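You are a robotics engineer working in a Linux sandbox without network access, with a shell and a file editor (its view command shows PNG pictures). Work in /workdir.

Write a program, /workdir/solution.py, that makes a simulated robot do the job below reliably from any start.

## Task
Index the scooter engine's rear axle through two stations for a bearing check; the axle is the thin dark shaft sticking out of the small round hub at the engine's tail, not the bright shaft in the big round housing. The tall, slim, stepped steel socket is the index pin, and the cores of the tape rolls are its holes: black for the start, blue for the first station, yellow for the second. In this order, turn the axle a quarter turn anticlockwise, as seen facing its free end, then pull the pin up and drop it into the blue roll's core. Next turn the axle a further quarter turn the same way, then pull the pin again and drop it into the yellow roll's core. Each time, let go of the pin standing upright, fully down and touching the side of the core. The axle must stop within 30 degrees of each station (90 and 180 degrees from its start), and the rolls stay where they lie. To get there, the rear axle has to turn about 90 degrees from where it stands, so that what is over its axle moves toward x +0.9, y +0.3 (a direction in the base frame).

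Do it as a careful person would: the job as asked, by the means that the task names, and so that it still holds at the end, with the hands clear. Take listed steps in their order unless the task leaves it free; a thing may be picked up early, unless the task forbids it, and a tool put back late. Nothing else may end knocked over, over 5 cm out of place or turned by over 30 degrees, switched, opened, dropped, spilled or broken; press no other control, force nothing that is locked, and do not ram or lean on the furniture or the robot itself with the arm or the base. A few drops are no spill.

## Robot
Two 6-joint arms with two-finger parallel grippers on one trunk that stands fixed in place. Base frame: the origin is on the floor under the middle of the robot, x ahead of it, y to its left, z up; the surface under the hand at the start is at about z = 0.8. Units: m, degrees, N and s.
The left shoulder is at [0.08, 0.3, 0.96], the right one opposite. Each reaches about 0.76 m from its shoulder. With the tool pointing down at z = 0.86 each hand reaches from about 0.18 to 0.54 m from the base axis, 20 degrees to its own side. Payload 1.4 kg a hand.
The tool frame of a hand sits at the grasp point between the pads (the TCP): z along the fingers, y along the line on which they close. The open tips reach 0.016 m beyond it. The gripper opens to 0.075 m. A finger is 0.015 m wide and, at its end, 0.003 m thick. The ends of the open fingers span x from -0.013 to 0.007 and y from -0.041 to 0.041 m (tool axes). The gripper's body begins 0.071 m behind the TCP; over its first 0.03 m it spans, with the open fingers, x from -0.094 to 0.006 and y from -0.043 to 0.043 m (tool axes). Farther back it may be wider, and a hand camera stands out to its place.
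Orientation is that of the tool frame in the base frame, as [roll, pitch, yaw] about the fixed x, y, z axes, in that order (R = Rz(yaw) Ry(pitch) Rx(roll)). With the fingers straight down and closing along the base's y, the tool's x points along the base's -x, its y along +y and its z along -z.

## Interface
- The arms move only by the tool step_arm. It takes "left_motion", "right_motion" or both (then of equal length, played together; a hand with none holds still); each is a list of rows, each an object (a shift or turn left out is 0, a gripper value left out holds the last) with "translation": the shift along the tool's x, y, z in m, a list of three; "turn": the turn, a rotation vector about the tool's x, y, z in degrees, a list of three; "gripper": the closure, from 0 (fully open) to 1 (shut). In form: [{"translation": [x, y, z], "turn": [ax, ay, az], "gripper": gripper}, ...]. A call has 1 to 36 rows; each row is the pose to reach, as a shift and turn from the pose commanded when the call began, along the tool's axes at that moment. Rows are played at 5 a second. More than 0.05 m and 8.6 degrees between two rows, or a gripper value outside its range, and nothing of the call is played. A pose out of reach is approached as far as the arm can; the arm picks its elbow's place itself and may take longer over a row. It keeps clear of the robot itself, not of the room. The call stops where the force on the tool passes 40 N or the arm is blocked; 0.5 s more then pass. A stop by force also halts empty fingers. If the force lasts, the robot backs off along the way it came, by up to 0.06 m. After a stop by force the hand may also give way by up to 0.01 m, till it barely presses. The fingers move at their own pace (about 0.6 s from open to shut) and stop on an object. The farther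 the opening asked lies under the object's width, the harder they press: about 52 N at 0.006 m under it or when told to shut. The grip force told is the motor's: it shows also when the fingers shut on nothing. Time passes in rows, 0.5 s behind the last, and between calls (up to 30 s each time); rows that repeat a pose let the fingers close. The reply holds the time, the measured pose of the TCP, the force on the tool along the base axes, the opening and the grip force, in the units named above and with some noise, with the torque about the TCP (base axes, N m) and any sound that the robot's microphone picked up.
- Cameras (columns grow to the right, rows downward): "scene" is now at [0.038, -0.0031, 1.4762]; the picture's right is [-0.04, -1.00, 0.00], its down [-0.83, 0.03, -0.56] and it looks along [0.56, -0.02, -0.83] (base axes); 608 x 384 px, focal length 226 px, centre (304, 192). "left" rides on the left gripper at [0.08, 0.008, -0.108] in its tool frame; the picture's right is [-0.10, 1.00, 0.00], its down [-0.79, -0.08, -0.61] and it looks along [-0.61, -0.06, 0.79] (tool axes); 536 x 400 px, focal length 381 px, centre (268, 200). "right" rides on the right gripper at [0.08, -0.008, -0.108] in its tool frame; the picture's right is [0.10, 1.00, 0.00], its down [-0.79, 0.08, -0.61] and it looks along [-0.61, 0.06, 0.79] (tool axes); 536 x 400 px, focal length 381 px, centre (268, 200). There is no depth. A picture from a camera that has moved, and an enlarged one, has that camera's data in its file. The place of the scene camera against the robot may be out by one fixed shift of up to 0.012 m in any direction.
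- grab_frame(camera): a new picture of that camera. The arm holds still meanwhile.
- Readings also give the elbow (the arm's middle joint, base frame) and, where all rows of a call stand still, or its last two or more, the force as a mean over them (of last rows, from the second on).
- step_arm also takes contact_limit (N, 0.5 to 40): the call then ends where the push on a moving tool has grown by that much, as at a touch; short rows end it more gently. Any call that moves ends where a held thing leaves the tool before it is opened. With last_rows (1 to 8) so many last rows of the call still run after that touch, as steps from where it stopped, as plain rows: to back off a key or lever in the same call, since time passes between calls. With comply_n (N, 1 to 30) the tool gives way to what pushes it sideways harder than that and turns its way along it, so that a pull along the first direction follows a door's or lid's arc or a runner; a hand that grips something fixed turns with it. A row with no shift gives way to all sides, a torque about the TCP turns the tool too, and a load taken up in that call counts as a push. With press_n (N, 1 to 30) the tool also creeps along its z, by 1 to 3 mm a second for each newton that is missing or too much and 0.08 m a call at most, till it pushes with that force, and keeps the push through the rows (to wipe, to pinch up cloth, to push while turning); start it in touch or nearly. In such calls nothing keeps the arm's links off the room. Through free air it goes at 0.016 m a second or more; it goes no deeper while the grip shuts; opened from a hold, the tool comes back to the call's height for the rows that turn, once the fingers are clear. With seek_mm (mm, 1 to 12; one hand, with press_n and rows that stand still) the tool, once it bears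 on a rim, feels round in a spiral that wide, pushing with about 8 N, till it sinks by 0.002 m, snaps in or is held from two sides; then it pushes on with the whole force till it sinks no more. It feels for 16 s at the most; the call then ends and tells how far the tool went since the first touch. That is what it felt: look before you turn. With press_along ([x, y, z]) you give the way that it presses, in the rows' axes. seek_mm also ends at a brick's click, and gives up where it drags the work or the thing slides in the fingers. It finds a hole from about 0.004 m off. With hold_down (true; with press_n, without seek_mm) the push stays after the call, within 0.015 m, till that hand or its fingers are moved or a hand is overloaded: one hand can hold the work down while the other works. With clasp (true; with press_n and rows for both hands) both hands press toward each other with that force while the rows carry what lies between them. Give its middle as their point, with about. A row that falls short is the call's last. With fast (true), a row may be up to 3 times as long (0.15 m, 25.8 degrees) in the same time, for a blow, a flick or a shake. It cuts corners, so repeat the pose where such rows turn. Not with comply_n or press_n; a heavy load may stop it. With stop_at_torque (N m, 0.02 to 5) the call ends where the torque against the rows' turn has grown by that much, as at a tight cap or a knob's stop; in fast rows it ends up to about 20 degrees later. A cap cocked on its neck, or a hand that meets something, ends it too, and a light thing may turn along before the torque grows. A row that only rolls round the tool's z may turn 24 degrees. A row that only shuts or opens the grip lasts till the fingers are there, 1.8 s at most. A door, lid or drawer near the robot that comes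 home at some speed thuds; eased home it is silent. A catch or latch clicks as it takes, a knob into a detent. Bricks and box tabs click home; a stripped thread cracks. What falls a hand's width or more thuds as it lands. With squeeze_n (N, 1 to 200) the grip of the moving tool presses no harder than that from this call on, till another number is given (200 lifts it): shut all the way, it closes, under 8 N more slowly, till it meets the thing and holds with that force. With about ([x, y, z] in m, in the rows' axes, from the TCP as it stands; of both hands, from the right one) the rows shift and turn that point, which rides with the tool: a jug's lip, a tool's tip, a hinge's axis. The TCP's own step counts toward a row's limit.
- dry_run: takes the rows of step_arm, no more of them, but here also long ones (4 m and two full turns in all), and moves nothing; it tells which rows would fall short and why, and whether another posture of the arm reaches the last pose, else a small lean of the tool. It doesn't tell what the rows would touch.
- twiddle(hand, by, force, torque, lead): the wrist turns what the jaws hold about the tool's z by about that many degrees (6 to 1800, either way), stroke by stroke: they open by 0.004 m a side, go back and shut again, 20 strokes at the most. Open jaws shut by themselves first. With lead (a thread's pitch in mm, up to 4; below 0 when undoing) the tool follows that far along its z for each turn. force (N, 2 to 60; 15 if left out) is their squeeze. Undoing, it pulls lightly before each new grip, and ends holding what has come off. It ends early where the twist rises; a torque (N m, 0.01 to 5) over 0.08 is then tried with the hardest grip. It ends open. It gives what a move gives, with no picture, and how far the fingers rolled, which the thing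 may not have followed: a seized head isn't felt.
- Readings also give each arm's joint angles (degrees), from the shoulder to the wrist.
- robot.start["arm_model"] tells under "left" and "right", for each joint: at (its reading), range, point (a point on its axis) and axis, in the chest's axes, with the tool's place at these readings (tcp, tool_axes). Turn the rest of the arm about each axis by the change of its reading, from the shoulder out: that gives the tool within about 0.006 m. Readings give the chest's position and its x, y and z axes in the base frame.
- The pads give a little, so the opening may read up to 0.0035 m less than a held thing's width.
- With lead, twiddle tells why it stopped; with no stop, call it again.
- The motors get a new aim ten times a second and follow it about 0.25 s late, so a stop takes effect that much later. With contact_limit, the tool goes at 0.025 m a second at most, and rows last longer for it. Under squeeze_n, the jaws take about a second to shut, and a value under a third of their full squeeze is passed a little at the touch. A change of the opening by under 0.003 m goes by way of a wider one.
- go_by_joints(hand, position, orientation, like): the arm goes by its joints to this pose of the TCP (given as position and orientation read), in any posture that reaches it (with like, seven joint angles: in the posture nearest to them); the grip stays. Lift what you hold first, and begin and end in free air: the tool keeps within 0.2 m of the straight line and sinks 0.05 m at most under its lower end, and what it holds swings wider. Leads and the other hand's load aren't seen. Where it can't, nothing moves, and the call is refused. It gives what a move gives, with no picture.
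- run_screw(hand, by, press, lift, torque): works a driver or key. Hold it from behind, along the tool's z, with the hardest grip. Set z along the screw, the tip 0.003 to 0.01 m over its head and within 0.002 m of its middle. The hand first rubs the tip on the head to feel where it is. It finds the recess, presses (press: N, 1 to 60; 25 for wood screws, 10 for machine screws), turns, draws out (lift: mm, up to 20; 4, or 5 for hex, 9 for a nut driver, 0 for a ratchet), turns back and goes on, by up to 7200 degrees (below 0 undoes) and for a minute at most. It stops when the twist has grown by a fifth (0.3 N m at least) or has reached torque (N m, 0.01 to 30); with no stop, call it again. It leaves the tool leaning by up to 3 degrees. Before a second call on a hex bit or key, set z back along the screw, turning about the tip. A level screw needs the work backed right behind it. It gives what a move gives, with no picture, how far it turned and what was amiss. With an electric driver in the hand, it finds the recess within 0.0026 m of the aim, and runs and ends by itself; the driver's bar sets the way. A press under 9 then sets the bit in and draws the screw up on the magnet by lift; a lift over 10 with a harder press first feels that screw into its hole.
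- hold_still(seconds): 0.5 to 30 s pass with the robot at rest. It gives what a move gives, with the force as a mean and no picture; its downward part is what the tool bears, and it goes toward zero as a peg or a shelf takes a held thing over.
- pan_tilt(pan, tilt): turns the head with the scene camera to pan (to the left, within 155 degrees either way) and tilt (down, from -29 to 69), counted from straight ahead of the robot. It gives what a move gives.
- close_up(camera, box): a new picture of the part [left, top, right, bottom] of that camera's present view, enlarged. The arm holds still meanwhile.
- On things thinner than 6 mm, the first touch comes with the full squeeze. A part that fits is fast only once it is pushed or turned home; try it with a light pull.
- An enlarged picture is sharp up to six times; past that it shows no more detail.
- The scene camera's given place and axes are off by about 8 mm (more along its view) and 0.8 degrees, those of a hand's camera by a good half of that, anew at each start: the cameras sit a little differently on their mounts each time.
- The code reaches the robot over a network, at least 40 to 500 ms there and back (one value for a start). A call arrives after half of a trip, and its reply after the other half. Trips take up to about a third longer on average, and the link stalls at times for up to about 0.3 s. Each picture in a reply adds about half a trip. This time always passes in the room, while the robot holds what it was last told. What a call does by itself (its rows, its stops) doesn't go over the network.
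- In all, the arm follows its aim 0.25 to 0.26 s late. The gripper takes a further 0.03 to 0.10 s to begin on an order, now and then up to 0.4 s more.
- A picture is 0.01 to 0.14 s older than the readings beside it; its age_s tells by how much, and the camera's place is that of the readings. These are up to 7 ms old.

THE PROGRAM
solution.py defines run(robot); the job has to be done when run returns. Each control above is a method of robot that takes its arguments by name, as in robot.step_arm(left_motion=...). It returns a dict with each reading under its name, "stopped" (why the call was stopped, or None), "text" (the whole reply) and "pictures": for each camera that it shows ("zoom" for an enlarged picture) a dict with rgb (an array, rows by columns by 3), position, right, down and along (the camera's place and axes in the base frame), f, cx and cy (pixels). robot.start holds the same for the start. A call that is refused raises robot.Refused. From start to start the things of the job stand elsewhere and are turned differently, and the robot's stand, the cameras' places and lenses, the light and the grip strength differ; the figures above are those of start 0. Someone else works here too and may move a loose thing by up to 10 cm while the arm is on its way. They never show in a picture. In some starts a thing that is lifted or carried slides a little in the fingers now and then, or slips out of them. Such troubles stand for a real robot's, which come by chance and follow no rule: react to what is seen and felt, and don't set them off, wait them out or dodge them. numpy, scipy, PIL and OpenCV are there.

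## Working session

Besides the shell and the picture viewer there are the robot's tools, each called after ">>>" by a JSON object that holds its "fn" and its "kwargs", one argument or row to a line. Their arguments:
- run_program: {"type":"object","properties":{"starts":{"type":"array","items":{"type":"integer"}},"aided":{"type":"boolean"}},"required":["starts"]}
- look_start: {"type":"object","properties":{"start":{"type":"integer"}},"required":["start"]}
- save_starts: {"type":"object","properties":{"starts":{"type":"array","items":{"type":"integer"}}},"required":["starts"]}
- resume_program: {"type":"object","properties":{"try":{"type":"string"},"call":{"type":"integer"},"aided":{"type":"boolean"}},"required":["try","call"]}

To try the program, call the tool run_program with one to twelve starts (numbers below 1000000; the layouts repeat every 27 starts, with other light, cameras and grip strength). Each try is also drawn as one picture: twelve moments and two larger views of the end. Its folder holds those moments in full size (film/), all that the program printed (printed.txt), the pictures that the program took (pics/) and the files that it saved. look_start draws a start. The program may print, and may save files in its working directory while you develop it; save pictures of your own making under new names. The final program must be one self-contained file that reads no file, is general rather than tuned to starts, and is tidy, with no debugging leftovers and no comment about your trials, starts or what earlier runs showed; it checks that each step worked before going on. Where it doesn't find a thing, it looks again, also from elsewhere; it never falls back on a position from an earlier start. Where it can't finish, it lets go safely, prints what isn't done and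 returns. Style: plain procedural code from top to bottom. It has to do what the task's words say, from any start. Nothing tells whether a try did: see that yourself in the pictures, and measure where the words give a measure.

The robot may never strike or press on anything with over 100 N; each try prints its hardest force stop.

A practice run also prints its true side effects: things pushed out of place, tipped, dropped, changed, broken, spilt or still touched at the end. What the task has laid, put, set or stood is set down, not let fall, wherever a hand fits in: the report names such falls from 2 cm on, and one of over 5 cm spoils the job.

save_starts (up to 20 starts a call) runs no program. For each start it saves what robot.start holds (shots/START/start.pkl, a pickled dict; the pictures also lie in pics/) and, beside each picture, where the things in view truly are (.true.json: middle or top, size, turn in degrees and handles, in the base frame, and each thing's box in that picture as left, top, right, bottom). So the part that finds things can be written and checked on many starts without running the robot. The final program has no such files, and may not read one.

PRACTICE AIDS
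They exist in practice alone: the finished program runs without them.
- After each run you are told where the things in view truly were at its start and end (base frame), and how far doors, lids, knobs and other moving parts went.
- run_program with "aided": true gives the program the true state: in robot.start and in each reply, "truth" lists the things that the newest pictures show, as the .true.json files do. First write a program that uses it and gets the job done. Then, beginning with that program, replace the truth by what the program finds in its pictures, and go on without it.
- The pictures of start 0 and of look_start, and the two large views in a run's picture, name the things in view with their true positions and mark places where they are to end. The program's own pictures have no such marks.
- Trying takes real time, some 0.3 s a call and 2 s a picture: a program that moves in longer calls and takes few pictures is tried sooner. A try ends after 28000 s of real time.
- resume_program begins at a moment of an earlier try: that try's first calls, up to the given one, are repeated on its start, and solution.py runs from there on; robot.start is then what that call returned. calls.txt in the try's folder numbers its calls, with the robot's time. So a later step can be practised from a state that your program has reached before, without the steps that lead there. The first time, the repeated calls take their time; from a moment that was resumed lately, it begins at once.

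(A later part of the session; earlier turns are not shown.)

>>> {"fn": "run_program", "kwargs": {
  "starts": [0,1,2,3,5,6,7,8,9,10,11,14],
  "aided": true
}}

```text
start 0: the program ran to its end; ended at 261 s after 237 calls; force stops 0; side effects: none; picture: runs/017_start0/film.png
truly, at the start (base frame, m): rear axle middle [0.758, -0.287, 0.909], turned to 0.0 degrees (shut 0.0, open 360.0); deep socket middle [0.45, 0.05, 0.84], turned -90.0 degrees; insulating tape middle [0.345, -0.037, 0.809], turned -49.0 degrees; insulating tape middle [0.378, -0.164, 0.809], turned 148.0 degrees; centre stand middle [0.412, -0.456, 0.905], turned to -0.0 degrees (shut 85.0, open 0.0); long string of old sealant middle [0.504, -0.453, 0.802]; short string of old sealant middle [0.511, -0.448, 0.802]; grey hose middle [0.584, -0.208, 0.844]; gearbox cover middle [0.597, 0.339, 0.807], turned -86.0 degrees; water pump pliers middle [0.631, -0.434, 0.809], turned -90.0 degrees; insulating tape middle [0.45, 0.05, 0.809], turned -90.0 degrees; pliers handle middle [0.628, -0.418, 0.81], turned to -0.0 degrees (shut -3.0, open 28.0); grease brush middle [0.63, 0.14, 0.808], turned 2.0 degrees; battery pack middle [0.65, 0.45, 0.822], turned -90.0 degrees; piston middle [0.67, 0.19, 0.823], turned -70.0 degrees; scooter engine middle [0.631, -0.476, 1.034], turned -161.0 degrees
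truly, at the end (base frame, m): rear axle middle [0.758, -0.287, 0.909], turned to 177.3 degrees (shut 0.0, open 360.0); deep socket middle [0.35, -0.033, 0.84], turned -106.0 degrees; insulating tape middle [0.346, -0.036, 0.809], turned -49.0 degrees; insulating tape middle [0.378, -0.164, 0.809], turned 148.0 degrees; crankshaft middle [0.514, -0.378, 1.063], turned to 0.0 degrees (shut 0.0, open 360.0); centre stand middle [0.412, -0.456, 0.905], turned to -0.0 degrees (shut 85.0, open 0.0); long string of old sealant middle [0.504, -0.453, 0.802]; grey hose middle [0.584, -0.208, 0.844]; scooter engine middle [0.631, -0.476, 1.034], turned -161.0 degrees; insulating tape middle [0.448, 0.051, 0.809], turned -90.0 degrees; gearbox cover middle [0.597, 0.339, 0.807], turned -86.0 degrees; water pump pliers middle [0.631, -0.434, 0.809], turned -90.0 degrees; lighter middle [0.329, -0.637, 0.834], turned -165.0 degrees; pliers handle middle [0.628, -0.418, 0.81], turned to -0.0 degrees (shut -3.0, open 28.0); grease brush middle [0.63, 0.14, 0.808], turned 2.0 degrees; battery pack middle [0.65, 0.45, 0.822], turned -90.0 degrees
truly, parts that move: rear axle turns from 0 (shut) to 360 (open) degrees: 0 at the start, 0 to 177.3 on the way, 177.3 at the end; centre stand turns from 85 (shut) to 0 (open) degrees: -0 at the start, -0 to -0 on the way, -0 at the end; pliers handle turns from -3 (shut) to 28 (open) degrees: -0 at the start, -0 to -0 on the way, -0 at the end; engine spark plug turns from 0 (shut) to 360 (open) degrees: 0 at the start, 0 to 0 on the way, 0 at the end; crankshaft turns from 0 (shut) to 360 (open) degrees: 0 at the start, 0 to 0 on the way, 0 at the end; battery pack latch turns from 0 (shut) to 14 (open) degrees: -0 at the start, -0 to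 -0 on the way, -0 at the end
TROUBLE the blue roll was not found

start 1: the program ran to its end; ended at 298 s after 210 calls; force stops 0; side effects: none; picture: runs/017_start1/film.png
truly, at the start (base frame, m): rear axle middle [0.708, -0.087, 0.909], turned to 0.0 degrees (shut 0.0, open 360.0); deep socket middle [0.4, 0.25, 0.84], turned -90.0 degrees; insulating tape middle [0.344, 0.126, 0.809], turned -45.0 degrees; insulating tape middle [0.356, 0.014, 0.809], turned 30.0 degrees; lighter flint wheel middle [0.276, -0.437, 0.865], turned to -0.0 degrees (shut 0.0, open 360.0); lighter gas key middle [0.271, -0.439, 0.859], slid to -0.0 (shut 0.0, open 0.003); lighter middle [0.279, -0.437, 0.834], turned -165.0 degrees; clear box lid middle [0.331, -0.603, 0.854], turned to 69.0 degrees (shut 0.0, open 170.0); engine spark plug middle [0.354, -0.296, 1.173], turned to 0.0 degrees (shut 0.0, open 360.0); insulating tape middle [0.4, 0.25, 0.809], turned -90.0 degrees; centre stand middle [0.362, -0.256, 0.905], turned to -0.0 degrees (shut 85.0, open 0.0); ratchet middle [0.388, -0.522, 0.811], turned 129.0 degrees; clear plastic box middle [0.313, -0.62, 0.811], turned 132.0 degrees; crankcase bolt middle [0.406, -0.233, 1.082], turned -161.0 degrees; ratchet socket middle [0.447, -0.565, 0.811], turned to 0.0 degrees (shut 0.0, open 360.0); grease brush middle [0.58, 0.34, 0.808], turned 2.0 degrees
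truly, at the end (base frame, m): rear axle middle [0.708, -0.087, 0.909], turned to 175.7 degrees (shut 0.0, open 360.0); deep socket middle [0.361, 0.018, 0.84], turned -126.0 degrees; insulating tape middle [0.342, 0.129, 0.809], turned -43.0 degrees; insulating tape middle [0.357, 0.015, 0.809], turned 30.0 degrees; lighter flint wheel middle [0.276, -0.437, 0.865], turned to -0.0 degrees (shut 0.0, open 360.0); lighter gas key middle [0.271, -0.439, 0.859], slid to -0.0 (shut 0.0, open 0.003); lighter middle [0.279, -0.437, 0.834], turned -165.0 degrees; clear box lid middle [0.331, -0.603, 0.854], turned to 69.0 degrees (shut 0.0, open 170.0); engine spark plug middle [0.354, -0.296, 1.173], turned to 0.0 degrees (shut 0.0, open 360.0); insulating tape middle [0.4, 0.25, 0.809], turned -90.0 degrees; centre stand middle [0.362, -0.256, 0.905], turned to -0.0 degrees (shut 85.0, open 0.0); ratchet middle [0.388, -0.522, 0.811], turned 129.0 degrees; clear plastic box middle [0.313, -0.62, 0.811], turned 132.0 degrees; ratchet socket middle [0.447, -0.565, 0.811], turned to 0.0 degrees (shut 0.0, open 360.0); impact driver middle [0.391, -0.75, 0.928], turned 103.0 degrees; crankcase bolt middle [0.452, -0.207, 1.145], turned -161.0 degrees
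truly, parts that move: rear axle turns from 0 (shut) to 360 (open) degrees: 0 at the start, 0 to 175.7 on the way, 175.7 at the end; lighter flint wheel turns from 0 (shut) to 360 (open) degrees: -0 at the start, -0 to -0 on the way, -0 at the end; lighter gas key slides from 0 (shut) to 3 (open) mm: -0 at the start, -0 to -0 on the way, -0 at the end; clear box lid turns from 0 (shut) to 170 (open) degrees: 69 at the start, 69 to 69 on the way, 69 at the end; engine spark plug turns from 0 (shut) to 360 (open) degrees: 0 at the start, 0 to 0 on the way, 0 at the end; centre stand turns from 85 (shut) to 0 (open) degrees: -0 at the start, -0 to -0 on the way, -0 at the end; ratchet socket turns from 0 (shut) to 360 (open) degrees: 0 at the start, 0 to 0 on the way, 0 at the end; pliers handle turns from -3 (shut) to 28 (open) degrees: -0 at the start, -0 to -0 on the way, -0 at the end

start 2: the program ran to its end; ended at 271 s after 242 calls; force stops 0; side effects: none; picture: runs/017_start2/film.png
truly, at the start (base frame, m): rear axle middle [0.758, -0.187, 0.909], turned to 0.0 degrees (shut 0.0, open 360.0); deep socket middle [0.45, 0.15, 0.84], turned -90.0 degrees; insulating tape middle [0.378, 0.02, 0.809], turned -2.0 degrees; insulating tape middle [0.361, -0.092, 0.809], turned 110.0 degrees; centre stand middle [0.412, -0.356, 0.905], turned to -0.0 degrees (shut 85.0, open 0.0); insulating tape middle [0.45, 0.15, 0.809], turned -90.0 degrees; long string of old sealant middle [0.504, -0.353, 0.802]; short string of old sealant middle [0.511, -0.348, 0.802]; grey hose middle [0.584, -0.108, 0.844]; water pump pliers middle [0.631, -0.334, 0.809], turned -90.0 degrees; grease brush middle [0.63, 0.24, 0.808], turned 2.0 degrees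; gearbox cover middle [0.597, 0.439, 0.807], turned -86.0 degrees; pliers handle middle [0.628, -0.318, 0.81], turned to -0.0 degrees (shut -3.0, open 28.0); piston middle [0.67, 0.29, 0.823], turned -70.0 degrees; crankcase bolt middle [0.502, -0.307, 1.145], turned -161.0 degrees; scooter engine middle [0.631, -0.376, 1.034], turned -161.0 degrees
truly, at the end (base frame, m): rear axle middle [0.758, -0.187, 0.909], turned to 176.8 degrees (shut 0.0, open 360.0); deep socket middle [0.357, -0.087, 0.84], turned -119.0 degrees; insulating tape middle [0.377, 0.019, 0.809], turned -3.0 degrees; insulating tape middle [0.361, -0.091, 0.809], turned 110.0 degrees; crankcase bolt middle [0.456, -0.333, 1.082], turned -161.0 degrees; centre stand middle [0.412, -0.356, 0.905], turned to -0.0 degrees (shut 85.0, open 0.0); crankshaft middle [0.514, -0.278, 1.063], turned to 0.0 degrees (shut 0.0, open 360.0); crankcase bolt middle [0.555, -0.291, 1.102], turned -161.0 degrees; crankcase bolt middle [0.539, -0.296, 1.154], turned -161.0 degrees; crankcase bolt middle [0.535, -0.332, 1.182], turned -161.0 degrees; insulating tape middle [0.449, 0.15, 0.809], turned -90.0 degrees; long string of old sealant middle [0.504, -0.353, 0.802]; short string of old sealant middle [0.511, -0.348, 0.802]; scooter engine middle [0.631, -0.376, 1.034], turned -161.0 degrees; lighter middle [0.329, -0.537, 0.834], turned -165.0 degrees; grey hose middle [0.584, -0.108, 0.844]
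truly, parts that move: rear axle turns from 0 (shut) to 360 (open) degrees: 0 at the start, 0 to 176.8 on the way, 176.8 at the end; centre stand turns from 85 (shut) to 0 (open) degrees: -0 at the start, -0 to -0 on the way, -0 at the end; pliers handle turns from -3 (shut) to 28 (open) degrees: -0 at the start, -0 to -0 on the way, -0 at the end; engine spark plug turns from 0 (shut) to 360 (open) degrees: 0 at the start, 0 to 0 on the way, 0 at the end; crankshaft turns from 0 (shut) to 360 (open) degrees: 0 at the start, 0 to 0 on the way, 0 at the end

start 3: the program ran to its end; ended at 240 s after 182 calls; force stops 0; side effects: deep socket is still touched; picture: runs/017_start3/film.png
truly, at the start (base frame, m): rear axle middle [0.758, -0.287, 0.909], turned to 0.0 degrees (shut 0.0, open 360.0); deep socket middle [0.45, 0.05, 0.84], turned -90.0 degrees; insulating tape middle [0.355, -0.097, 0.809], turned -97.0 degrees; insulating tape middle [0.347, -0.198, 0.809], turned -52.0 degrees; centre stand middle [0.412, -0.456, 0.905], turned to -0.0 degrees (shut 85.0, open 0.0); long string of old sealant middle [0.504, -0.453, 0.802]; short string of old sealant middle [0.511, -0.448, 0.802]; grey hose middle [0.584, -0.208, 0.844]; gearbox cover middle [0.597, 0.339, 0.807], turned -86.0 degrees; water pump pliers middle [0.631, -0.434, 0.809], turned -90.0 degrees; insulating tape middle [0.45, 0.05, 0.809], turned -90.0 degrees; pliers handle middle [0.628, -0.418, 0.81], turned to -0.0 degrees (shut -3.0, open 28.0); crankcase bolt middle [0.555, -0.391, 1.102], turned -161.0 degrees; grease brush middle [0.63, 0.14, 0.808], turned 2.0 degrees; battery pack middle [0.65, 0.45, 0.822], turned -90.0 degrees; piston middle [0.67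, 0.19, 0.823], turned -70.0 degrees
truly, at the end (base frame, m): rear axle middle [0.758, -0.287, 0.909], turned to 176.2 degrees (shut 0.0, open 360.0); deep socket middle [0.344, -0.191, 0.894], turned -119.0 degrees; insulating tape middle [0.354, -0.09, 0.809], turned -95.0 degrees; insulating tape middle [0.347, -0.198, 0.809], turned -52.0 degrees; crankshaft middle [0.514, -0.378, 1.063], turned to 0.0 degrees (shut 0.0, open 360.0); centre stand middle [0.412, -0.456, 0.905], turned to -0.0 degrees (shut 85.0, open 0.0); grey hose middle [0.584, -0.208, 0.844]; crankcase bolt middle [0.555, -0.391, 1.102], turned -161.0 degrees; crankcase bolt middle [0.539, -0.396, 1.154], turned -161.0 degrees; crankcase bolt middle [0.535, -0.432, 1.182], turned -161.0 degrees; long string of old sealant middle [0.504, -0.453, 0.802]; water pump pliers middle [0.631, -0.434, 0.809], turned -90.0 degrees; scooter engine middle [0.631, -0.476, 1.034], turned -161.0 degrees; pliers handle middle [0.628, -0.418, 0.81], turned to -0.0 degrees (shut -3.0, open 28.0); lighter middle [0.329, -0.637, 0.834], turned -165.0 degrees; crumpled foil scrap middle [0.633, -0.521, 0.804], turned -150.0 degrees
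truly, parts that move: rear axle turns from 0 (shut) to 360 (open) degrees: 0 at the start, 0 to 176.2 on the way, 176.2 at the end; centre stand turns from 85 (shut) to 0 (open) degrees: -0 at the start, -0 to -0 on the way, -0 at the end; pliers handle turns from -3 (shut) to 28 (open) degrees: -0 at the start, -0 to -0 on the way, -0 at the end; engine spark plug turns from 0 (shut) to 360 (open) degrees: 0 at the start, 0 to 0 on the way, 0 at the end; crankshaft turns from 0 (shut) to 360 (open) degrees: 0 at the start, 0 to 0 on the way, 0 at the end
TROUBLE the hand did not find the yellow roll

start 5: the program ran to its end; ended at 273 s after 203 calls; force stops 0; side effects: deep socket is still touched; picture: runs/017_start5/film.png
truly, at the start (base frame, m): rear axle middle [0.708, -0.237, 0.909], turned to 0.0 degrees (shut 0.0, open 360.0); deep socket middle [0.4, 0.1, 0.84], turned -90.0 degrees; insulating tape middle [0.356, -0.01, 0.809], turned -53.0 degrees; insulating tape middle [0.291, -0.122, 0.809], turned 176.0 degrees; grey hose middle [0.534, -0.158, 0.844]; centre stand middle [0.362, -0.406, 0.905], turned to -0.0 degrees (shut 85.0, open 0.0); gearbox cover middle [0.547, 0.389, 0.807], turned -86.0 degrees; long string of old sealant middle [0.454, -0.403, 0.802]; insulating tape middle [0.4, 0.1, 0.809], turned -90.0 degrees; grease brush middle [0.58, 0.19, 0.808], turned 2.0 degrees; water pump pliers middle [0.581, -0.384, 0.809], turned -90.0 degrees; piston middle [0.62, 0.24, 0.823], turned -70.0 degrees; pliers handle middle [0.578, -0.368, 0.81], turned to -0.0 degrees (shut -3.0, open 28.0); battery pack latch middle [0.545, 0.5, 0.831], turned to -0.0 degrees (shut 0.0, open 14.0); carburettor float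 bowl middle [0.65, 0.32, 0.813], turned -78.0 degrees; crankcase bolt middle [0.505, -0.341, 1.102], turned -161.0 degrees
truly, at the end (base frame, m): rear axle middle [0.708, -0.237, 0.909], turned to 181.9 degrees (shut 0.0, open 360.0); deep socket middle [0.287, -0.117, 0.877], turned -121.0 degrees; insulating tape middle [0.356, -0.009, 0.809], turned -53.0 degrees; insulating tape middle [0.291, -0.122, 0.809], turned 176.0 degrees; crankshaft middle [0.464, -0.328, 1.063], turned to 0.0 degrees (shut 0.0, open 360.0); centre stand middle [0.362, -0.406, 0.905], turned to -0.0 degrees (shut 85.0, open 0.0); grey hose middle [0.534, -0.158, 0.844]; scooter engine middle [0.581, -0.426, 1.034], turned -161.0 degrees; long string of old sealant middle [0.454, -0.403, 0.802]; short string of old sealant middle [0.461, -0.398, 0.802]; water pump pliers middle [0.581, -0.384, 0.809], turned -90.0 degrees; pliers handle middle [0.578, -0.368, 0.81], turned to -0.0 degrees (shut -3.0, open 28.0); lighter middle [0.279, -0.587, 0.834], turned -165.0 degrees; grease brush middle [0.58, 0.19, 0.808], turned 2.0 degrees
truly, parts that move: rear axle turns from 0 (shut) to 360 (open) degrees: 0 at the start, 0 to 182 on the way, 181.9 at the end; centre stand turns from 85 (shut) to 0 (open) degrees: -0 at the start, -0 to -0 on the way, -0 at the end; pliers handle turns from -3 (shut) to 28 (open) degrees: -0 at the start, -0 to -0 on the way, -0 at the end; battery pack latch turns from 0 (shut) to 14 (open) degrees: -0 at the start, -0 to -0 on the way, -0 at the end; engine spark plug turns from 0 (shut) to 360 (open) degrees: 0 at the start, 0 to 0 on the way, 0 at the end; crankshaft turns from 0 (shut) to 360 (open) degrees: 0 at the start, 0 to 0 on the way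, 0 at the end
TROUBLE the pin did not go into the core

start 6: the program ran to its end; ended at 264 s after 246 calls; force stops 0; side effects: deep socket is still touched; picture: runs/017_start6/film.png
truly, at the start (base frame, m): rear axle middle [0.708, -0.237, 0.909], turned to 0.0 degrees (shut 0.0, open 360.0); deep socket middle [0.4, 0.1, 0.84], turned -90.0 degrees; insulating tape middle [0.424, -0.008, 0.809], turned 52.0 degrees; insulating tape middle [0.286, -0.144, 0.809], turned -137.0 degrees; grey hose middle [0.534, -0.158, 0.844]; centre stand middle [0.362, -0.406, 0.905], turned to -0.0 degrees (shut 85.0, open 0.0); gearbox cover middle [0.547, 0.389, 0.807], turned -86.0 degrees; long string of old sealant middle [0.454, -0.403, 0.802]; insulating tape middle [0.4, 0.1, 0.809], turned -90.0 degrees; grease brush middle [0.58, 0.19, 0.808], turned 2.0 degrees; water pump pliers middle [0.581, -0.384, 0.809], turned -90.0 degrees; piston middle [0.62, 0.24, 0.823], turned -70.0 degrees; pliers handle middle [0.578, -0.368, 0.81], turned to -0.0 degrees (shut -3.0, open 28.0); battery pack latch middle [0.545, 0.5, 0.831], turned to -0.0 degrees (shut 0.0, open 14.0); carburettor float bowl middle [0.65, 0.32, 0.813], turned -78.0 degrees; battery pack middle [0.6, 0.5, 0.822], turned -90.0 degrees
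truly, at the end (base frame, m): rear axle middle [0.708, -0.237, 0.909], turned to 186.0 degrees (shut 0.0, open 360.0); deep socket middle [0.283, -0.145, 0.874], turned -124.0 degrees; insulating tape middle [0.286, -0.144, 0.809], turned -137.0 degrees; crankshaft middle [0.464, -0.328, 1.063], turned to 0.0 degrees (shut 0.0, open 360.0); centre stand middle [0.362, -0.406, 0.905], turned to -0.0 degrees (shut 85.0, open 0.0); grey hose middle [0.534, -0.158, 0.844]; scooter engine middle [0.581, -0.426, 1.034], turned -161.0 degrees; water pump pliers middle [0.581, -0.384, 0.809], turned -90.0 degrees; pliers handle middle [0.578, -0.368, 0.81], turned to -0.0 degrees (shut -3.0, open 28.0); lighter middle [0.279, -0.587, 0.834], turned -165.0 degrees; crumpled foil scrap middle [0.583, -0.471, 0.804], turned -150.0 degrees
truly, parts that move: rear axle turns from 0 (shut) to 360 (open) degrees: 0 at the start, -0.1 to 186 on the way, 186 at the end; centre stand turns from 85 (shut) to 0 (open) degrees: -0 at the start, -0 to -0 on the way, -0 at the end; pliers handle turns from -3 (shut) to 28 (open) degrees: -0 at the start, -0 to -0 on the way, -0 at the end; battery pack latch turns from 0 (shut) to 14 (open) degrees: -0 at the start, -0 to -0 on the way, -0 at the end; engine spark plug turns from 0 (shut) to 360 (open) degrees: 0 at the start, 0 to 0 on the way, 0 at the end; crankshaft turns from 0 (shut) to 360 (open) degrees: 0 at the start, 0 to 0 on the way, 0 at the end
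TROUBLE the pin did not go into the core

start 7: the program ran to its end; ended at 238 s after 223 calls; force stops 0; side effects: none; picture: runs/017_start7/film.png
truly, at the start (base frame, m): rear axle middle [0.708, -0.137, 0.909], turned to 0.0 degrees (shut 0.0, open 360.0); deep socket middle [0.4, 0.2, 0.84], turned -90.0 degrees; insulating tape middle [0.362, 0.073, 0.809], turned 34.0 degrees; insulating tape middle [0.304, -0.049, 0.809], turned -174.0 degrees; lighter flint wheel middle [0.276, -0.487, 0.865], turned to -0.0 degrees (shut 0.0, open 360.0); lighter gas key middle [0.271, -0.489, 0.859], slid to -0.0 (shut 0.0, open 0.003); lighter middle [0.279, -0.487, 0.834], turned -165.0 degrees; engine spark plug middle [0.354, -0.346, 1.173], turned to 0.0 degrees (shut 0.0, open 360.0); centre stand middle [0.362, -0.306, 0.905], turned to -0.0 degrees (shut 85.0, open 0.0); insulating tape middle [0.4, 0.2, 0.809], turned -90.0 degrees; clear box lid middle [0.331, -0.653, 0.854], turned to 69.0 degrees (shut 0.0, open 170.0); ratchet middle [0.388, -0.572, 0.811], turned 129.0 degrees; clear plastic box middle [0.313, -0.67, 0.811], turned 132.0 degrees; crankshaft middle [0.464, -0.228, 1.063], turned to 0.0 degrees (shut 0.0, open 360.0); ratchet reversing lever middle [0.424, -0.63, 0.81], turned to 25.0 degrees (shut -25.0, open 25.0); grease brush middle [0.58, 0.29, 0.808], turned 2.0 degrees
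truly, at the end (base frame, m): rear axle middle [0.708, -0.137, 0.909], turned to 180.7 degrees (shut 0.0, open 360.0); deep socket middle [0.31, -0.047, 0.84], turned -131.0 degrees; insulating tape middle [0.364, 0.079, 0.809], turned 35.0 degrees; insulating tape middle [0.305, -0.049, 0.809], turned -175.0 degrees; lighter flint wheel middle [0.276, -0.487, 0.865], turned to -0.0 degrees (shut 0.0, open 360.0); lighter gas key middle [0.271, -0.489, 0.859], slid to -0.0 (shut 0.0, open 0.003); lighter middle [0.279, -0.487, 0.834], turned -165.0 degrees; engine spark plug middle [0.354, -0.346, 1.173], turned to 0.0 degrees (shut 0.0, open 360.0); centre stand middle [0.362, -0.306, 0.905], turned to -0.0 degrees (shut 85.0, open 0.0); clear box lid middle [0.331, -0.653, 0.854], turned to 69.0 degrees (shut 0.0, open 170.0); insulating tape middle [0.398, 0.201, 0.809], turned -90.0 degrees; ratchet middle [0.388, -0.572, 0.811], turned 129.0 degrees; clear plastic box middle [0.313, -0.67, 0.811], turned 132.0 degrees; crankshaft middle [0.464, -0.228, 1.063], turned to 0.0 degrees (shut 0.0, open 360.0); ratchet reversing lever middle [0.424, -0.63, 0.81], turned to 25.0 degrees (shut -25.0, open 25.0); ratchet socket middle [0.447, -0.615, 0.811], turned to 0.0 degrees (shut 0.0, open 360.0)
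truly, parts that move: rear axle turns from 0 (shut) to 360 (open) degrees: 0 at the start, 0 to 180.7 on the way, 180.7 at the end; lighter flint wheel turns from 0 (shut) to 360 (open) degrees: -0 at the start, -0 to -0 on the way, -0 at the end; lighter gas key slides from 0 (shut) to 3 (open) mm: -0 at the start, -0 to -0 on the way, -0 at the end; engine spark plug turns from 0 (shut) to 360 (open) degrees: 0 at the start, 0 to 0 on the way, 0 at the end; centre stand turns from 85 (shut) to 0 (open) degrees: -0 at the start, -0 to -0 on the way, -0 at the end; clear box lid turns from 0 (shut) to 170 (open) degrees: 69 at the start, 69 to 69 on the way, 69 at the end; crankshaft turns from 0 (shut) to 360 (open) degrees: 0 at the start, 0 to 0 on the way, 0 at the end; ratchet reversing lever turns from -25 (shut) to 25 (open) degrees: 25 at the start, 25 to 25 on the way, 25 at the end

start 8: the program ran to its end; ended at 262 s after 248 calls; force stops 0; side effects: none; picture: runs/017_start8/film.png
truly, at the start (base frame, m): rear axle middle [0.708, -0.237, 0.909], turned to 0.0 degrees (shut 0.0, open 360.0); deep socket middle [0.4, 0.1, 0.84], turned -90.0 degrees; insulating tape middle [0.435, -0.093, 0.809], turned -5.0 degrees; insulating tape middle [0.28, -0.102, 0.809], turned -128.0 degrees; grey hose middle [0.534, -0.158, 0.844]; centre stand middle [0.362, -0.406, 0.905], turned to -0.0 degrees (shut 85.0, open 0.0); gearbox cover middle [0.547, 0.389, 0.807], turned -86.0 degrees; insulating tape middle [0.4, 0.1, 0.809], turned -90.0 degrees; grease brush middle [0.58, 0.19, 0.808], turned 2.0 degrees; water pump pliers middle [0.581, -0.384, 0.809], turned -90.0 degrees; piston middle [0.62, 0.24, 0.823], turned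 -70.0 degrees; pliers handle middle [0.578, -0.368, 0.81], turned to -0.0 degrees (shut -3.0, open 28.0); battery pack latch middle [0.545, 0.5, 0.831], turned to -0.0 degrees (shut 0.0, open 14.0); carburettor float bowl middle [0.65, 0.32, 0.813], turned -78.0 degrees; scooter engine middle [0.581, -0.426, 1.034], turned -161.0 degrees; battery pack middle [0.6, 0.5, 0.822], turned -90.0 degrees
truly, at the end (base frame, m): rear axle middle [0.708, -0.237, 0.909], turned to 185.6 degrees (shut 0.0, open 360.0); deep socket middle [0.286, -0.099, 0.84], turned -127.0 degrees; insulating tape middle [0.43, -0.086, 0.809], turned -4.0 degrees; insulating tape middle [0.281, -0.102, 0.809], turned -128.0 degrees; crankshaft middle [0.464, -0.328, 1.063], turned to 0.0 degrees (shut 0.0, open 360.0); centre stand middle [0.362, -0.406, 0.905], turned to -0.0 degrees (shut 85.0, open 0.0); insulating tape middle [0.397, 0.097, 0.809], turned -90.0 degrees; scooter engine middle [0.581, -0.426, 1.034], turned -161.0 degrees; grey hose middle [0.534, -0.158, 0.844]; gearbox cover middle [0.547, 0.389, 0.807], turned -86.0 degrees; water pump pliers middle [0.581, -0.384, 0.809], turned -90.0 degrees; grease brush middle [0.58, 0.19, 0.808], turned 2.0 degrees; pliers handle middle [0.578, -0.368, 0.81], turned to -0.0 degrees (shut -3.0, open 28.0); lighter middle [0.279, -0.587, 0.834], turned -165.0 degrees; piston middle [0.62, 0.24, 0.823], turned -70.0 degrees; carburettor float bowl middle [0.65, 0.32, 0.813], turned -78.0 degrees
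truly, parts that move: rear axle turns from 0 (shut) to 360 (open) degrees: 0 at the start, 0 to 185.6 on the way, 185.6 at the end; centre stand turns from 85 (shut) to 0 (open) degrees: -0 at the start, -0 to -0 on the way, -0 at the end; pliers handle turns from -3 (shut) to 28 (open) degrees: -0 at the start, -0 to -0 on the way, -0 at the end; battery pack latch turns from 0 (shut) to 14 (open) degrees: -0 at the start, -0 to -0 on the way, -0 at the end; engine spark plug turns from 0 (shut) to 360 (open) degrees: 0 at the start, 0 to 0 on the way, 0 at the end; crankshaft turns from 0 (shut) to 360 (open) degrees: 0 at the start, 0 to 0 on the way, 0 at the end; ultrasonic cleaner start button slides from 0 (shut) to 3 (open) mm: -0 at the start, -0 to -0 on the way, -0 at the end

start 9: the program ran to its end; ended at 265 s after 236 calls; force stops 0; side effects: none; picture: runs/017_start9/film.png
truly, at the start (base frame, m): rear axle middle [0.708, -0.187, 0.909], turned to 0.0 degrees (shut 0.0, open 360.0); deep socket middle [0.4, 0.15, 0.84], turned -90.0 degrees; insulating tape middle [0.344, 0.048, 0.809], turned 134.0 degrees; insulating tape middle [0.375, -0.064, 0.809], turned -4.0 degrees; centre stand middle [0.362, -0.356, 0.905], turned to -0.0 degrees (shut 85.0, open 0.0); insulating tape middle [0.4, 0.15, 0.809], turned -90.0 degrees; short string of old sealant middle [0.461, -0.348, 0.802]; long string of old sealant middle [0.454, -0.353, 0.802]; grey hose middle [0.534, -0.108, 0.844]; grease brush middle [0.58, 0.24, 0.808], turned 2.0 degrees; water pump pliers middle [0.581, -0.334, 0.809], turned -90.0 degrees; gearbox cover middle [0.547, 0.439, 0.807], turned -86.0 degrees; pliers handle middle [0.578, -0.318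, 0.81], turned to -0.0 degrees (shut -3.0, open 28.0); piston middle [0.62, 0.29, 0.823], turned -70.0 degrees; scooter engine middle [0.581, -0.376, 1.034], turned -161.0 degrees; carburettor float bowl middle [0.65, 0.37, 0.813], turned -78.0 degrees
truly, at the end (base frame, m): rear axle middle [0.708, -0.187, 0.909], turned to 181.2 degrees (shut 0.0, open 360.0); deep socket middle [0.382, -0.062, 0.84], turned -116.0 degrees; insulating tape middle [0.344, 0.053, 0.809], turned 135.0 degrees; insulating tape middle [0.377, -0.064, 0.809], turned -4.0 degrees; crankshaft middle [0.464, -0.278, 1.063], turned to 0.0 degrees (shut 0.0, open 360.0); centre stand middle [0.362, -0.356, 0.905], turned to -0.0 degrees (shut 85.0, open 0.0); crankcase bolt middle [0.505, -0.291, 1.102], turned -161.0 degrees; insulating tape middle [0.398, 0.151, 0.809], turned -90.0 degrees; scooter engine middle [0.581, -0.376, 1.034], turned -161.0 degrees; long string of old sealant middle [0.454, -0.353, 0.802]; grey hose middle [0.534, -0.108, 0.844]; water pump pliers middle [0.581, -0.334, 0.809], turned -90.0 degrees; grease brush middle [0.58, 0.24, 0.808], turned 2.0 degrees; gearbox cover middle [0.547, 0.439, 0.807], turned -86.0 degrees; pliers handle middle [0.578, -0.318, 0.81], turned to -0.0 degrees (shut -3.0, open 28.0); piston middle [0.62, 0.29, 0.823], turned -70.0 degrees
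truly, parts that move: rear axle turns from 0 (shut) to 360 (open) degrees: 0 at the start, 0 to 181.2 on the way, 181.2 at the end; centre stand turns from 85 (shut) to 0 (open) degrees: -0 at the start, -0 to -0 on the way, -0 at the end; pliers handle turns from -3 (shut) to 28 (open) degrees: -0 at the start, -0 to -0 on the way, -0 at the end; engine spark plug turns from 0 (shut) to 360 (open) degrees: 0 at the start, 0 to 0 on the way, 0 at the end; crankshaft turns from 0 (shut) to 360 (open) degrees: 0 at the start, 0 to 0 on the way, 0 at the end

start 10: the program ran to its end; ended at 299 s after 254 calls; force stops 0; side effects: deep socket is still touched; picture: runs/017_start10/film.png
truly, at the start (base frame, m): rear axle middle [0.708, -0.187, 0.909], turned to 0.0 degrees (shut 0.0, open 360.0); deep socket middle [0.4, 0.15, 0.84], turned -90.0 degrees; insulating tape middle [0.377, 0.056, 0.809], turned 38.0 degrees; insulating tape middle [0.299, -0.11, 0.809], turned -173.0 degrees; centre stand middle [0.362, -0.356, 0.905], turned to -0.0 degrees (shut 85.0, open 0.0); short string of old sealant middle [0.461, -0.348, 0.802]; insulating tape middle [0.4, 0.15, 0.809], turned -90.0 degrees; long string of old sealant middle [0.454, -0.353, 0.802]; grey hose middle [0.534, -0.108, 0.844]; grease brush middle [0.58, 0.24, 0.808], turned 2.0 degrees; water pump pliers middle [0.581, -0.334, 0.809], turned -90.0 degrees; gearbox cover middle [0.547, 0.439, 0.807], turned -86.0 degrees; pliers handle middle [0.578, -0.318, 0.81], turned to -0.0 degrees (shut -3.0, open 28.0); piston middle [0.62, 0.29, 0.823], turned -70.0 degrees; scooter engine middle [0.581, -0.376, 1.034], turned -161.0 degrees; carburettor float bowl middle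 [0.65, 0.37, 0.813], turned -78.0 degrees
truly, at the end (base frame, m): rear axle middle [0.708, -0.187, 0.909], turned to 180.7 degrees (shut 0.0, open 360.0); deep socket middle [0.302, -0.101, 0.881], turned -125.0 degrees; insulating tape middle [0.377, 0.059, 0.809], turned 39.0 degrees; insulating tape middle [0.299, -0.11, 0.809], turned -173.0 degrees; crankshaft middle [0.464, -0.278, 1.063], turned to 0.0 degrees (shut 0.0, open 360.0); centre stand middle [0.362, -0.356, 0.905], turned to -0.0 degrees (shut 85.0, open 0.0); grey hose middle [0.534, -0.108, 0.844]; long string of old sealant middle [0.454, -0.353, 0.802]; scooter engine middle [0.581, -0.376, 1.034], turned -161.0 degrees; water pump pliers middle [0.581, -0.334, 0.809], turned -90.0 degrees; pliers handle middle [0.578, -0.318, 0.81], turned to -0.0 degrees (shut -3.0, open 28.0); lighter middle [0.279, -0.537, 0.834], turned -165.0 degrees; grease brush middle [0.58, 0.24, 0.808], turned 2.0 degrees; ratchet middle [0.388, -0.622, 0.811], turned 129.0 degrees
truly, parts that move: rear axle turns from 0 (shut) to 360 (open) degrees: 0 at the start, -0.2 to 180.7 on the way, 180.7 at the end; centre stand turns from 85 (shut) to 0 (open) degrees: -0 at the start, -0 to -0 on the way, -0 at the end; pliers handle turns from -3 (shut) to 28 (open) degrees: -0 at the start, -0 to -0 on the way, -0 at the end; battery pack latch turns from 0 (shut) to 14 (open) degrees: -0 at the start, -0 to -0 on the way, -0 at the end; crankshaft turns from 0 (shut) to 360 (open) degrees: 0 at the start, 0 to 0 on the way, 0 at the end
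TROUBLE the pin did not go into the core

start 11: the program ran to its end; ended at 190 s after 175 calls; force stops 0; side effects: none; picture: runs/017_start11/film.png
truly, at the start (base frame, m): rear axle middle [0.708, -0.087, 0.909], turned to 0.0 degrees (shut 0.0, open 360.0); deep socket middle [0.4, 0.25, 0.84], turned -90.0 degrees; insulating tape middle [0.362, 0.097, 0.809], turned 116.0 degrees; insulating tape middle [0.36, -0.008, 0.809], turned -27.0 degrees; lighter flint wheel middle [0.276, -0.437, 0.865], turned to -0.0 degrees (shut 0.0, open 360.0); lighter gas key middle [0.271, -0.439, 0.859], slid to -0.0 (shut 0.0, open 0.003); lighter middle [0.279, -0.437, 0.834], turned -165.0 degrees; engine spark plug middle [0.354, -0.296, 1.173], turned to 0.0 degrees (shut 0.0, open 360.0); insulating tape middle [0.4, 0.25, 0.809], turned -90.0 degrees; clear box lid middle [0.331, -0.603, 0.854], turned to 69.0 degrees (shut 0.0, open 170.0); centre stand middle [0.362, -0.256, 0.905], turned to -0.0 degrees (shut 85.0, open 0.0); ratchet middle [0.388, -0.522, 0.811], turned 129.0 degrees; clear plastic box middle [0.313, -0.62, 0.811], turned 132.0 degrees; ratchet socket middle [0.447, -0.565, 0.811], turned to 0.0 degrees (shut 0.0, open 360.0); impact driver middle [0.391, -0.75, 0.928], turned 103.0 degrees; grease brush middle [0.58, 0.34, 0.808], turned 2.0 degrees
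truly, at the end (base frame, m): rear axle middle [0.708, -0.088, 0.909], turned to 171.0 degrees (shut 0.0, open 360.0); deep socket middle [0.338, 0.118, 0.837], turned -104.0 degrees; insulating tape middle [0.356, 0.107, 0.809], turned 120.0 degrees; insulating tape middle [0.36, -0.008, 0.809], turned -27.0 degrees; insulating tape middle [0.4, 0.25, 0.809], turned -90.0 degrees; lighter flint wheel middle [0.276, -0.437, 0.865], turned to -0.0 degrees (shut 0.0, open 360.0); lighter gas key middle [0.271, -0.439, 0.859], slid to -0.0 (shut 0.0, open 0.003); grey hose middle [0.534, -0.008, 0.844]; lighter middle [0.279, -0.437, 0.834], turned -165.0 degrees; engine spark plug middle [0.354, -0.296, 1.173], turned to 0.0 degrees (shut 0.0, open 360.0); clear box lid middle [0.331, -0.603, 0.854], turned to 69.0 degrees (shut 0.0, open 170.0); centre stand middle [0.362, -0.256, 0.905], turned to -0.0 degrees (shut 85.0, open 0.0); ratchet middle [0.388, -0.522, 0.811], turned 129.0 degrees; clear plastic box middle [0.313, -0.62, 0.811], turned 132.0 degrees; ratchet socket middle [0.447, -0.565, 0.811], turned to 0.0 degrees (shut 0.0, open 360.0); crankshaft middle [0.464, -0.178, 1.063], turned to 0.0 degrees (shut 0.0, open 360.0)
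truly, parts that move: rear axle turns from 0 (shut) to 360 (open) degrees: 0 at the start, 0 to 171 on the way, 171 at the end; lighter flint wheel turns from 0 (shut) to 360 (open) degrees: -0 at the start, -0 to -0 on the way, -0 at the end; lighter gas key slides from 0 (shut) to 3 (open) mm: -0 at the start, -0 to -0 on the way, -0 at the end; engine spark plug turns from 0 (shut) to 360 (open) degrees: 0 at the start, 0 to 0 on the way, 0 at the end; clear box lid turns from 0 (shut) to 170 (open) degrees: 69 at the start, 69 to 69 on the way, 69 at the end; centre stand turns from 85 (shut) to 0 (open) degrees: -0 at the start, -0 to -0 on the way, -0 at the end; ratchet socket turns from 0 (shut) to 360 (open) degrees: 0 at the start, 0 to 0 on the way, 0 at the end; pliers handle turns from -3 (shut) to 28 (open) degrees: -0 at the start, -0 to -0 on the way, -0 at the end
TROUBLE the pin has slipped out of the fingers

start 14: the program ran to its end; ended at 259 s after 251 calls; force stops 0; side effects: none; picture: runs/017_start14/film.png
truly, at the start (base frame, m): rear axle middle [0.708, -0.137, 0.909], turned to 0.0 degrees (shut 0.0, open 360.0); deep socket middle [0.4, 0.2, 0.84], turned -90.0 degrees; insulating tape middle [0.343, 0.106, 0.809], turned -162.0 degrees; insulating tape middle [0.39, -0.057, 0.809], turned -94.0 degrees; lighter flint wheel middle [0.276, -0.487, 0.865], turned to -0.0 degrees (shut 0.0, open 360.0); lighter gas key middle [0.271, -0.489, 0.859], slid to -0.0 (shut 0.0, open 0.003); lighter middle [0.279, -0.487, 0.834], turned -165.0 degrees; engine spark plug middle [0.354, -0.346, 1.173], turned to 0.0 degrees (shut 0.0, open 360.0); centre stand middle [0.362, -0.306, 0.905], turned to -0.0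 degrees (shut 85.0, open 0.0); crankcase bolt middle [0.406, -0.283, 1.082], turned -161.0 degrees; insulating tape middle [0.4, 0.2, 0.809], turned -90.0 degrees; clear box lid middle [0.331, -0.653, 0.854], turned to 69.0 degrees (shut 0.0, open 170.0); ratchet middle [0.388, -0.572, 0.811], turned 129.0 degrees; crankcase bolt middle [0.452, -0.257, 1.145], turned -161.0 degrees; clear plastic box middle [0.313, -0.67, 0.811], turned 132.0 degrees; crankshaft middle [0.464, -0.228, 1.063], turned to 0.0 degrees (shut 0.0, open 360.0)
truly, at the end (base frame, m): rear axle middle [0.708, -0.137, 0.909], turned to 188.1 degrees (shut 0.0, open 360.0); deep socket middle [0.394, -0.054, 0.84], turned -124.0 degrees; insulating tape middle [0.342, 0.109, 0.809], turned -160.0 degrees; insulating tape middle [0.39, -0.057, 0.809], turned -94.0 degrees; lighter flint wheel middle [0.276, -0.487, 0.865], turned to -0.0 degrees (shut 0.0, open 360.0); lighter gas key middle [0.271, -0.489, 0.859], slid to -0.0 (shut 0.0, open 0.003); lighter middle [0.279, -0.487, 0.834], turned -165.0 degrees; engine spark plug middle [0.354, -0.346, 1.173], turned to 0.0 degrees (shut 0.0, open 360.0); centre stand middle [0.362, -0.306, 0.905], turned to -0.0 degrees (shut 85.0, open 0.0); insulating tape middle [0.396, 0.201, 0.809], turned -89.0 degrees; clear box lid middle [0.331, -0.653, 0.854], turned to 69.0 degrees (shut 0.0, open 170.0); ratchet middle [0.388, -0.572, 0.811], turned 129.0 degrees; clear plastic box middle [0.313, -0.67, 0.811], turned 132.0 degrees; crankshaft middle [0.464, -0.228, 1.063], turned to 0.0 degrees (shut 0.0, open 360.0); ratchet reversing lever middle [0.424, -0.63, 0.81], turned to 25.0 degrees (shut -25.0, open 25.0); crankcase bolt middle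 [0.485, -0.282, 1.182], turned -161.0 degrees
truly, parts that move: rear axle turns from 0 (shut) to 360 (open) degrees: 0 at the start, 0 to 188.1 on the way, 188.1 at the end; lighter flint wheel turns from 0 (shut) to 360 (open) degrees: -0 at the start, -0 to -0 on the way, -0 at the end; lighter gas key slides from 0 (shut) to 3 (open) mm: -0 at the start, -0 to -0 on the way, -0 at the end; engine spark plug turns from 0 (shut) to 360 (open) degrees: 0 at the start, 0 to 0 on the way, 0 at the end; centre stand turns from 85 (shut) to 0 (open) degrees: -0 at the start, -0 to -0 on the way, -0 at the end; clear box lid turns from 0 (shut) to 170 (open) degrees: 69 at the start, 69 to 69 on the way, 69 at the end; crankshaft turns from 0 (shut) to 360 (open) degrees: 0 at the start, 0 to 0 on the way, 0 at the end; ratchet reversing lever turns from -25 (shut) to 25 (open) degrees: 25 at the start, 25 to 25 on the way, 25 at the end
```

```bash
cd /workdir && for s in 5 6; do echo == $s; grep -v nudge runs/017_start$s/log.txt | tail -n 72 | head -n 24 | cut -c1-190; done
```

```text
== 5
    pin lifted_outline 0.276 0.469 [ 288.2 -114.7  837.9] [-0.1  0.2]
held     t 236.8 FOOT [-6.3  0.6 37.4] lean [-0.37 -0.82] rim 6.4 hold [13.3 -0.2 47.8] [-18.6  -0.9]
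STOP None ['left hand out of reach, approached as far as the arm can: row 1 (row 1: the arm would meet the other arm; short by 0.01 m and 1.0 degrees)']
    roll yellow 0.552 0.632 [ 290.4 -120.3  819.8] [0.8 0.3] tape [ 0.22  0.21 -0.47] yellow
    pin lifted_outline 0.281 0.444 [ 288.2 -114.8  837.9] [0.  0.3]
held     t 238.7 FOOT [-6.   0.5 37.1] lean [-0.36 -0.7 ] rim 6.1 hold [13.3 -0.3 47.8] [-18.6  -0.7]
STOP None ['left hand out of reach, approached as far as the arm can: row 1 (row 1: the arm would meet the other arm; short by 0.01 m and 1.0 degrees)']
    roll yellow 0.554 0.64 [ 290.4 -120.3  819.9] [0.6 0.4] tape [ 0.22  0.21 -0.47] yellow
    pin lifted_outline 0.29 0.431 [ 288.2 -114.9  838. ] [0.1 0.3]
held     t 240.6 FOOT [-5.8  0.4 37.1] lean [-0.12 -0.49] rim 5.8 hold [13.2 -0.3 47.8] [-18.7  -0.6]
STOP None ['left hand out of reach, approached as far as the arm can: row 1 (row 1: the arm would meet the other arm; short by 0.009 m and 1.0 degrees)']
    roll yellow 0.553 0.647 [ 290.4 -120.3  819.8] [0.7 0.4] tape [ 0.22  0.21 -0.46] yellow
    pin lifted_outline 0.292 0.45 [ 288.1 -115.   837.9] [0.2 0.3]
held     t 242.6 FOOT [-5.7  0.2 37.1] lean [-0.17 -0.44] rim 5.8 hold [13.3 -0.3 47.8] [-18.7  -0.5]
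STOP None ['left hand out of reach, approached as far as the arm can: row 1 (row 1: the arm would meet the other arm; short by 0.008 m and 1.0 degrees)']
    roll yellow 0.544 0.618 [ 290.5 -120.4  819.6] [0.7 0.5] tape [ 0.22  0.22 -0.47] yellow
    pin lifted_outline 0.275 0.469 [ 288.1 -115.   837.9] [-0.   0.2]
held     t 244.5 FOOT [-5.9  0.2 37.4] lean [-0.15 -0.76] rim 6.0 hold [13.2 -0.5 47.6] [-18.6  -0.7]
STOP None ['left hand out of reach, approached as far as the arm can: row 1 (row 1: the arm would meet the other arm; short by 0.01 m and 1.0 degrees)']
    roll yellow 0.552 0.64 [ 290.5 -120.4  819.5] [0.4 0.1] tape [ 0.21  0.21 -0.48] yellow
    pin lifted_outline 0.293 0.438 [ 288.1 -115.1  838. ] [0.1 0.4]
held     t 246.4 FOOT [-5.8  0.3 37.4] lean [-0.4  -0.17] rim 6.0 hold [13.2 -0.6 47.6] [-18.7  -0.6]
STOP None ['left hand out of reach, approached as far as the arm can: row 1 (row 1: the arm would meet the other arm; short by 0.01 m and 1.0 degrees)']
    roll yellow 0.552 0.632 [ 290.6 -120.   820. ] [ 0.4 -0. ] tape [ 0.21  0.2  -0.49] yellow
== 6
    pin lifted_outline 0.252 0.5 [ 284.8 -144.4  836.8] [0.1 0.5]
held     t 237.4 FOOT [-0.7 -1.1 35.5] lean [-1.66 -1.08] rim 2.0 hold [28.5  0.5 42.5] [-29.2  -0.9]
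STOP None ['left hand out of reach, approached as far as the arm can: row 1 (row 1: the arm would meet the other arm; short by 0.005 m and 1.0 degrees)']
    roll yellow 0.531 0.588 [ 285.7 -144.7  819.9] [ 1.6 -0.1] tape [ 0.15  0.14 -0.54] yellow
    pin lifted_outline 0.264 0.481 [ 284.8 -144.5  836.9] [0.1 0.5]
held     t 238.7 FOOT [-0.9 -1.2 35.9] lean [-1.17 -1.16] rim 2.0 hold [28.4  0.5 42.4] [-29.2  -0.9]
STOP None ['left hand out of reach, approached as far as the arm can: row 1 (row 1: the arm would meet the other arm; short by 0.006 m and 1.0 degrees)']
    roll yellow 0.529 0.603 [ 285.9 -144.9  819.8] [ 1.5 -0.3] tape [ 0.15  0.15 -0.52] yellow
    pin lifted_outline 0.254 0.469 [ 284.9 -144.6  836.9] [-0.1  0.5]
held     t 240.1 FOOT [-1.  -1.1 36.1] lean [-1.45 -1.08] rim 2.1 hold [28.5  0.6 42.5] [-29.2  -1.1]
STOP None ['left hand out of reach, approached as far as the arm can: row 1 (row 1: the arm would meet the other arm; short by 0.006 m and 1.0 degrees)']
    roll yellow 0.538 0.618 [ 285.8 -144.8  819.9] [ 1.6 -0.1] tape [ 0.15  0.14 -0.52] yellow
    pin lifted_outline 0.26 0.462 [ 284.9 -144.8  836.9] [-0.1  0.5]
held     t 241.6 FOOT [-0.7 -1.2 35.9] lean [-1.33 -1.19] rim 2.0 hold [28.5  0.6 42.5] [-29.2  -1. ]
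STOP None ['left hand out of reach, approached as far as the arm can: row 1 (row 1: the arm would meet the other arm; short by 0.006 m and 1.0 degrees)']
    roll yellow 0.537 0.603 [ 285.6 -144.4  820.3] [ 1.8 -0.1] tape [ 0.15  0.14 -0.53] yellow
    pin lifted_outline 0.236 0.444 [ 284.6 -144.7  836.9] [0.3 0.7]
held     t 243.0 FOOT [-0.4 -1.4 35.6] lean [-1.38 -0.93] rim 2.0 hold [28.6  0.4 42.6] [-29.2  -0.6]
STOP None ['left hand out of reach, approached as far as the arm can: row 1 (row 1: the arm would meet the other arm; short by 0.006 m and 1.0 degrees)']
    roll yellow 0.537 0.581 [ 285.5 -144.7  820.1] [1.1 0.3] tape [ 0.15  0.15 -0.54] yellow
    pin lifted_outline 0.266 0.494 [ 284.4 -144.9  837. ] [0.2 0.6]
held     t 244.5 FOOT [-0.4 -1.4 35.9] lean [-0.71 -0.67] rim 1.7 hold [28.6  0.2 42.7] [-29.2  -0.7]
STOP None ['left hand out of reach, approached as far as the arm can: row 1 (row 1: the arm would meet the other arm; short by 0.005 m and 0.0 degrees)']
    roll yellow 0.532 0.581 [ 285.3 -144.4  820.3] [1.7 0.2] tape [ 0.16  0.15 -0.53] yellow
```

```bash
cd /workdir && for s in 0 1 2 3 5 6 7 8 9 10 11 14; do echo == $s $(grep -E "^    move" runs/017_start$s/log.txt | tr '\n' ' ') STOPS $(grep -c STOP runs/017_start$s/log.txt); done; grep STOP runs/017_start10/log.txt | head -2; python - <<'E'
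from PIL import Image
import glob
print(sorted(glob.glob('runs/017_start5/film/*')))
E
```

```text
== 0 move left 20 57.933 65.569 STOPS 0
== 1 move left 20 53.158 50.692 move left 20 50.708 71.742 STOPS 0
== 2 move left 20 69.311 66.147 move right 20 64.997 57.543 STOPS 0
== 3 move left 20 65.429 53.97 move left 35 69.583 48.401 STOPS 0
== 5 move left 20 63.929 72.564 move left 20 72.658 52.63 STOPS 21
== 6 move left 25 66.145 52.185 move left 30 61.251 54.152 STOPS 20
== 7 move left 20 52.909 60.047 move left 20 60.171 72.039 STOPS 0
== 8 move right 30 49.19 65.069 move left 35 52.171 65.723 STOPS 0
== 9 move left 20 55.406 58.641 move left 20 57.637 55.719 STOPS 0
== 10 move left 20 61.804 69.275 move left 20 69.347 53.607 STOPS 21
== 11 move left 20 55.897 60.709 move left 20 60.666 66.807 STOPS 0
== 14 move left 20 54.535 52.11 move left 20 52.135 49.159 STOPS 0
STOP None ['left hand out of reach, approached as far as the arm can: row 2 (row 2: the arm would meet the other arm; short by 0.006 m and 1.0 degrees)']
STOP None ['left hand out of reach, approached as far as the arm can: row 1 (row 1: the arm would meet the other arm; short by 0.009 m and 2.0 degrees)']
['runs/017_start5/film/00_0s.png', 'runs/017_start5/film/01_20s.png', 'runs/017_start5/film/02_38s.png', 'runs/017_start5/film/03_63s.png', 'runs/017_start5/film/04_79s.png', 'runs/017_start5/film/05_99s.png', 'runs/017_start5/film/06_124s.png', 'runs/017_start5/film/07_140s.png', 'runs/017_start5/film/08_177s.png', 'runs/017_start5/film/09_208s.png', 'runs/017_start5/film/10_233s.png', 'runs/017_start5/film/11_273s.png']
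```

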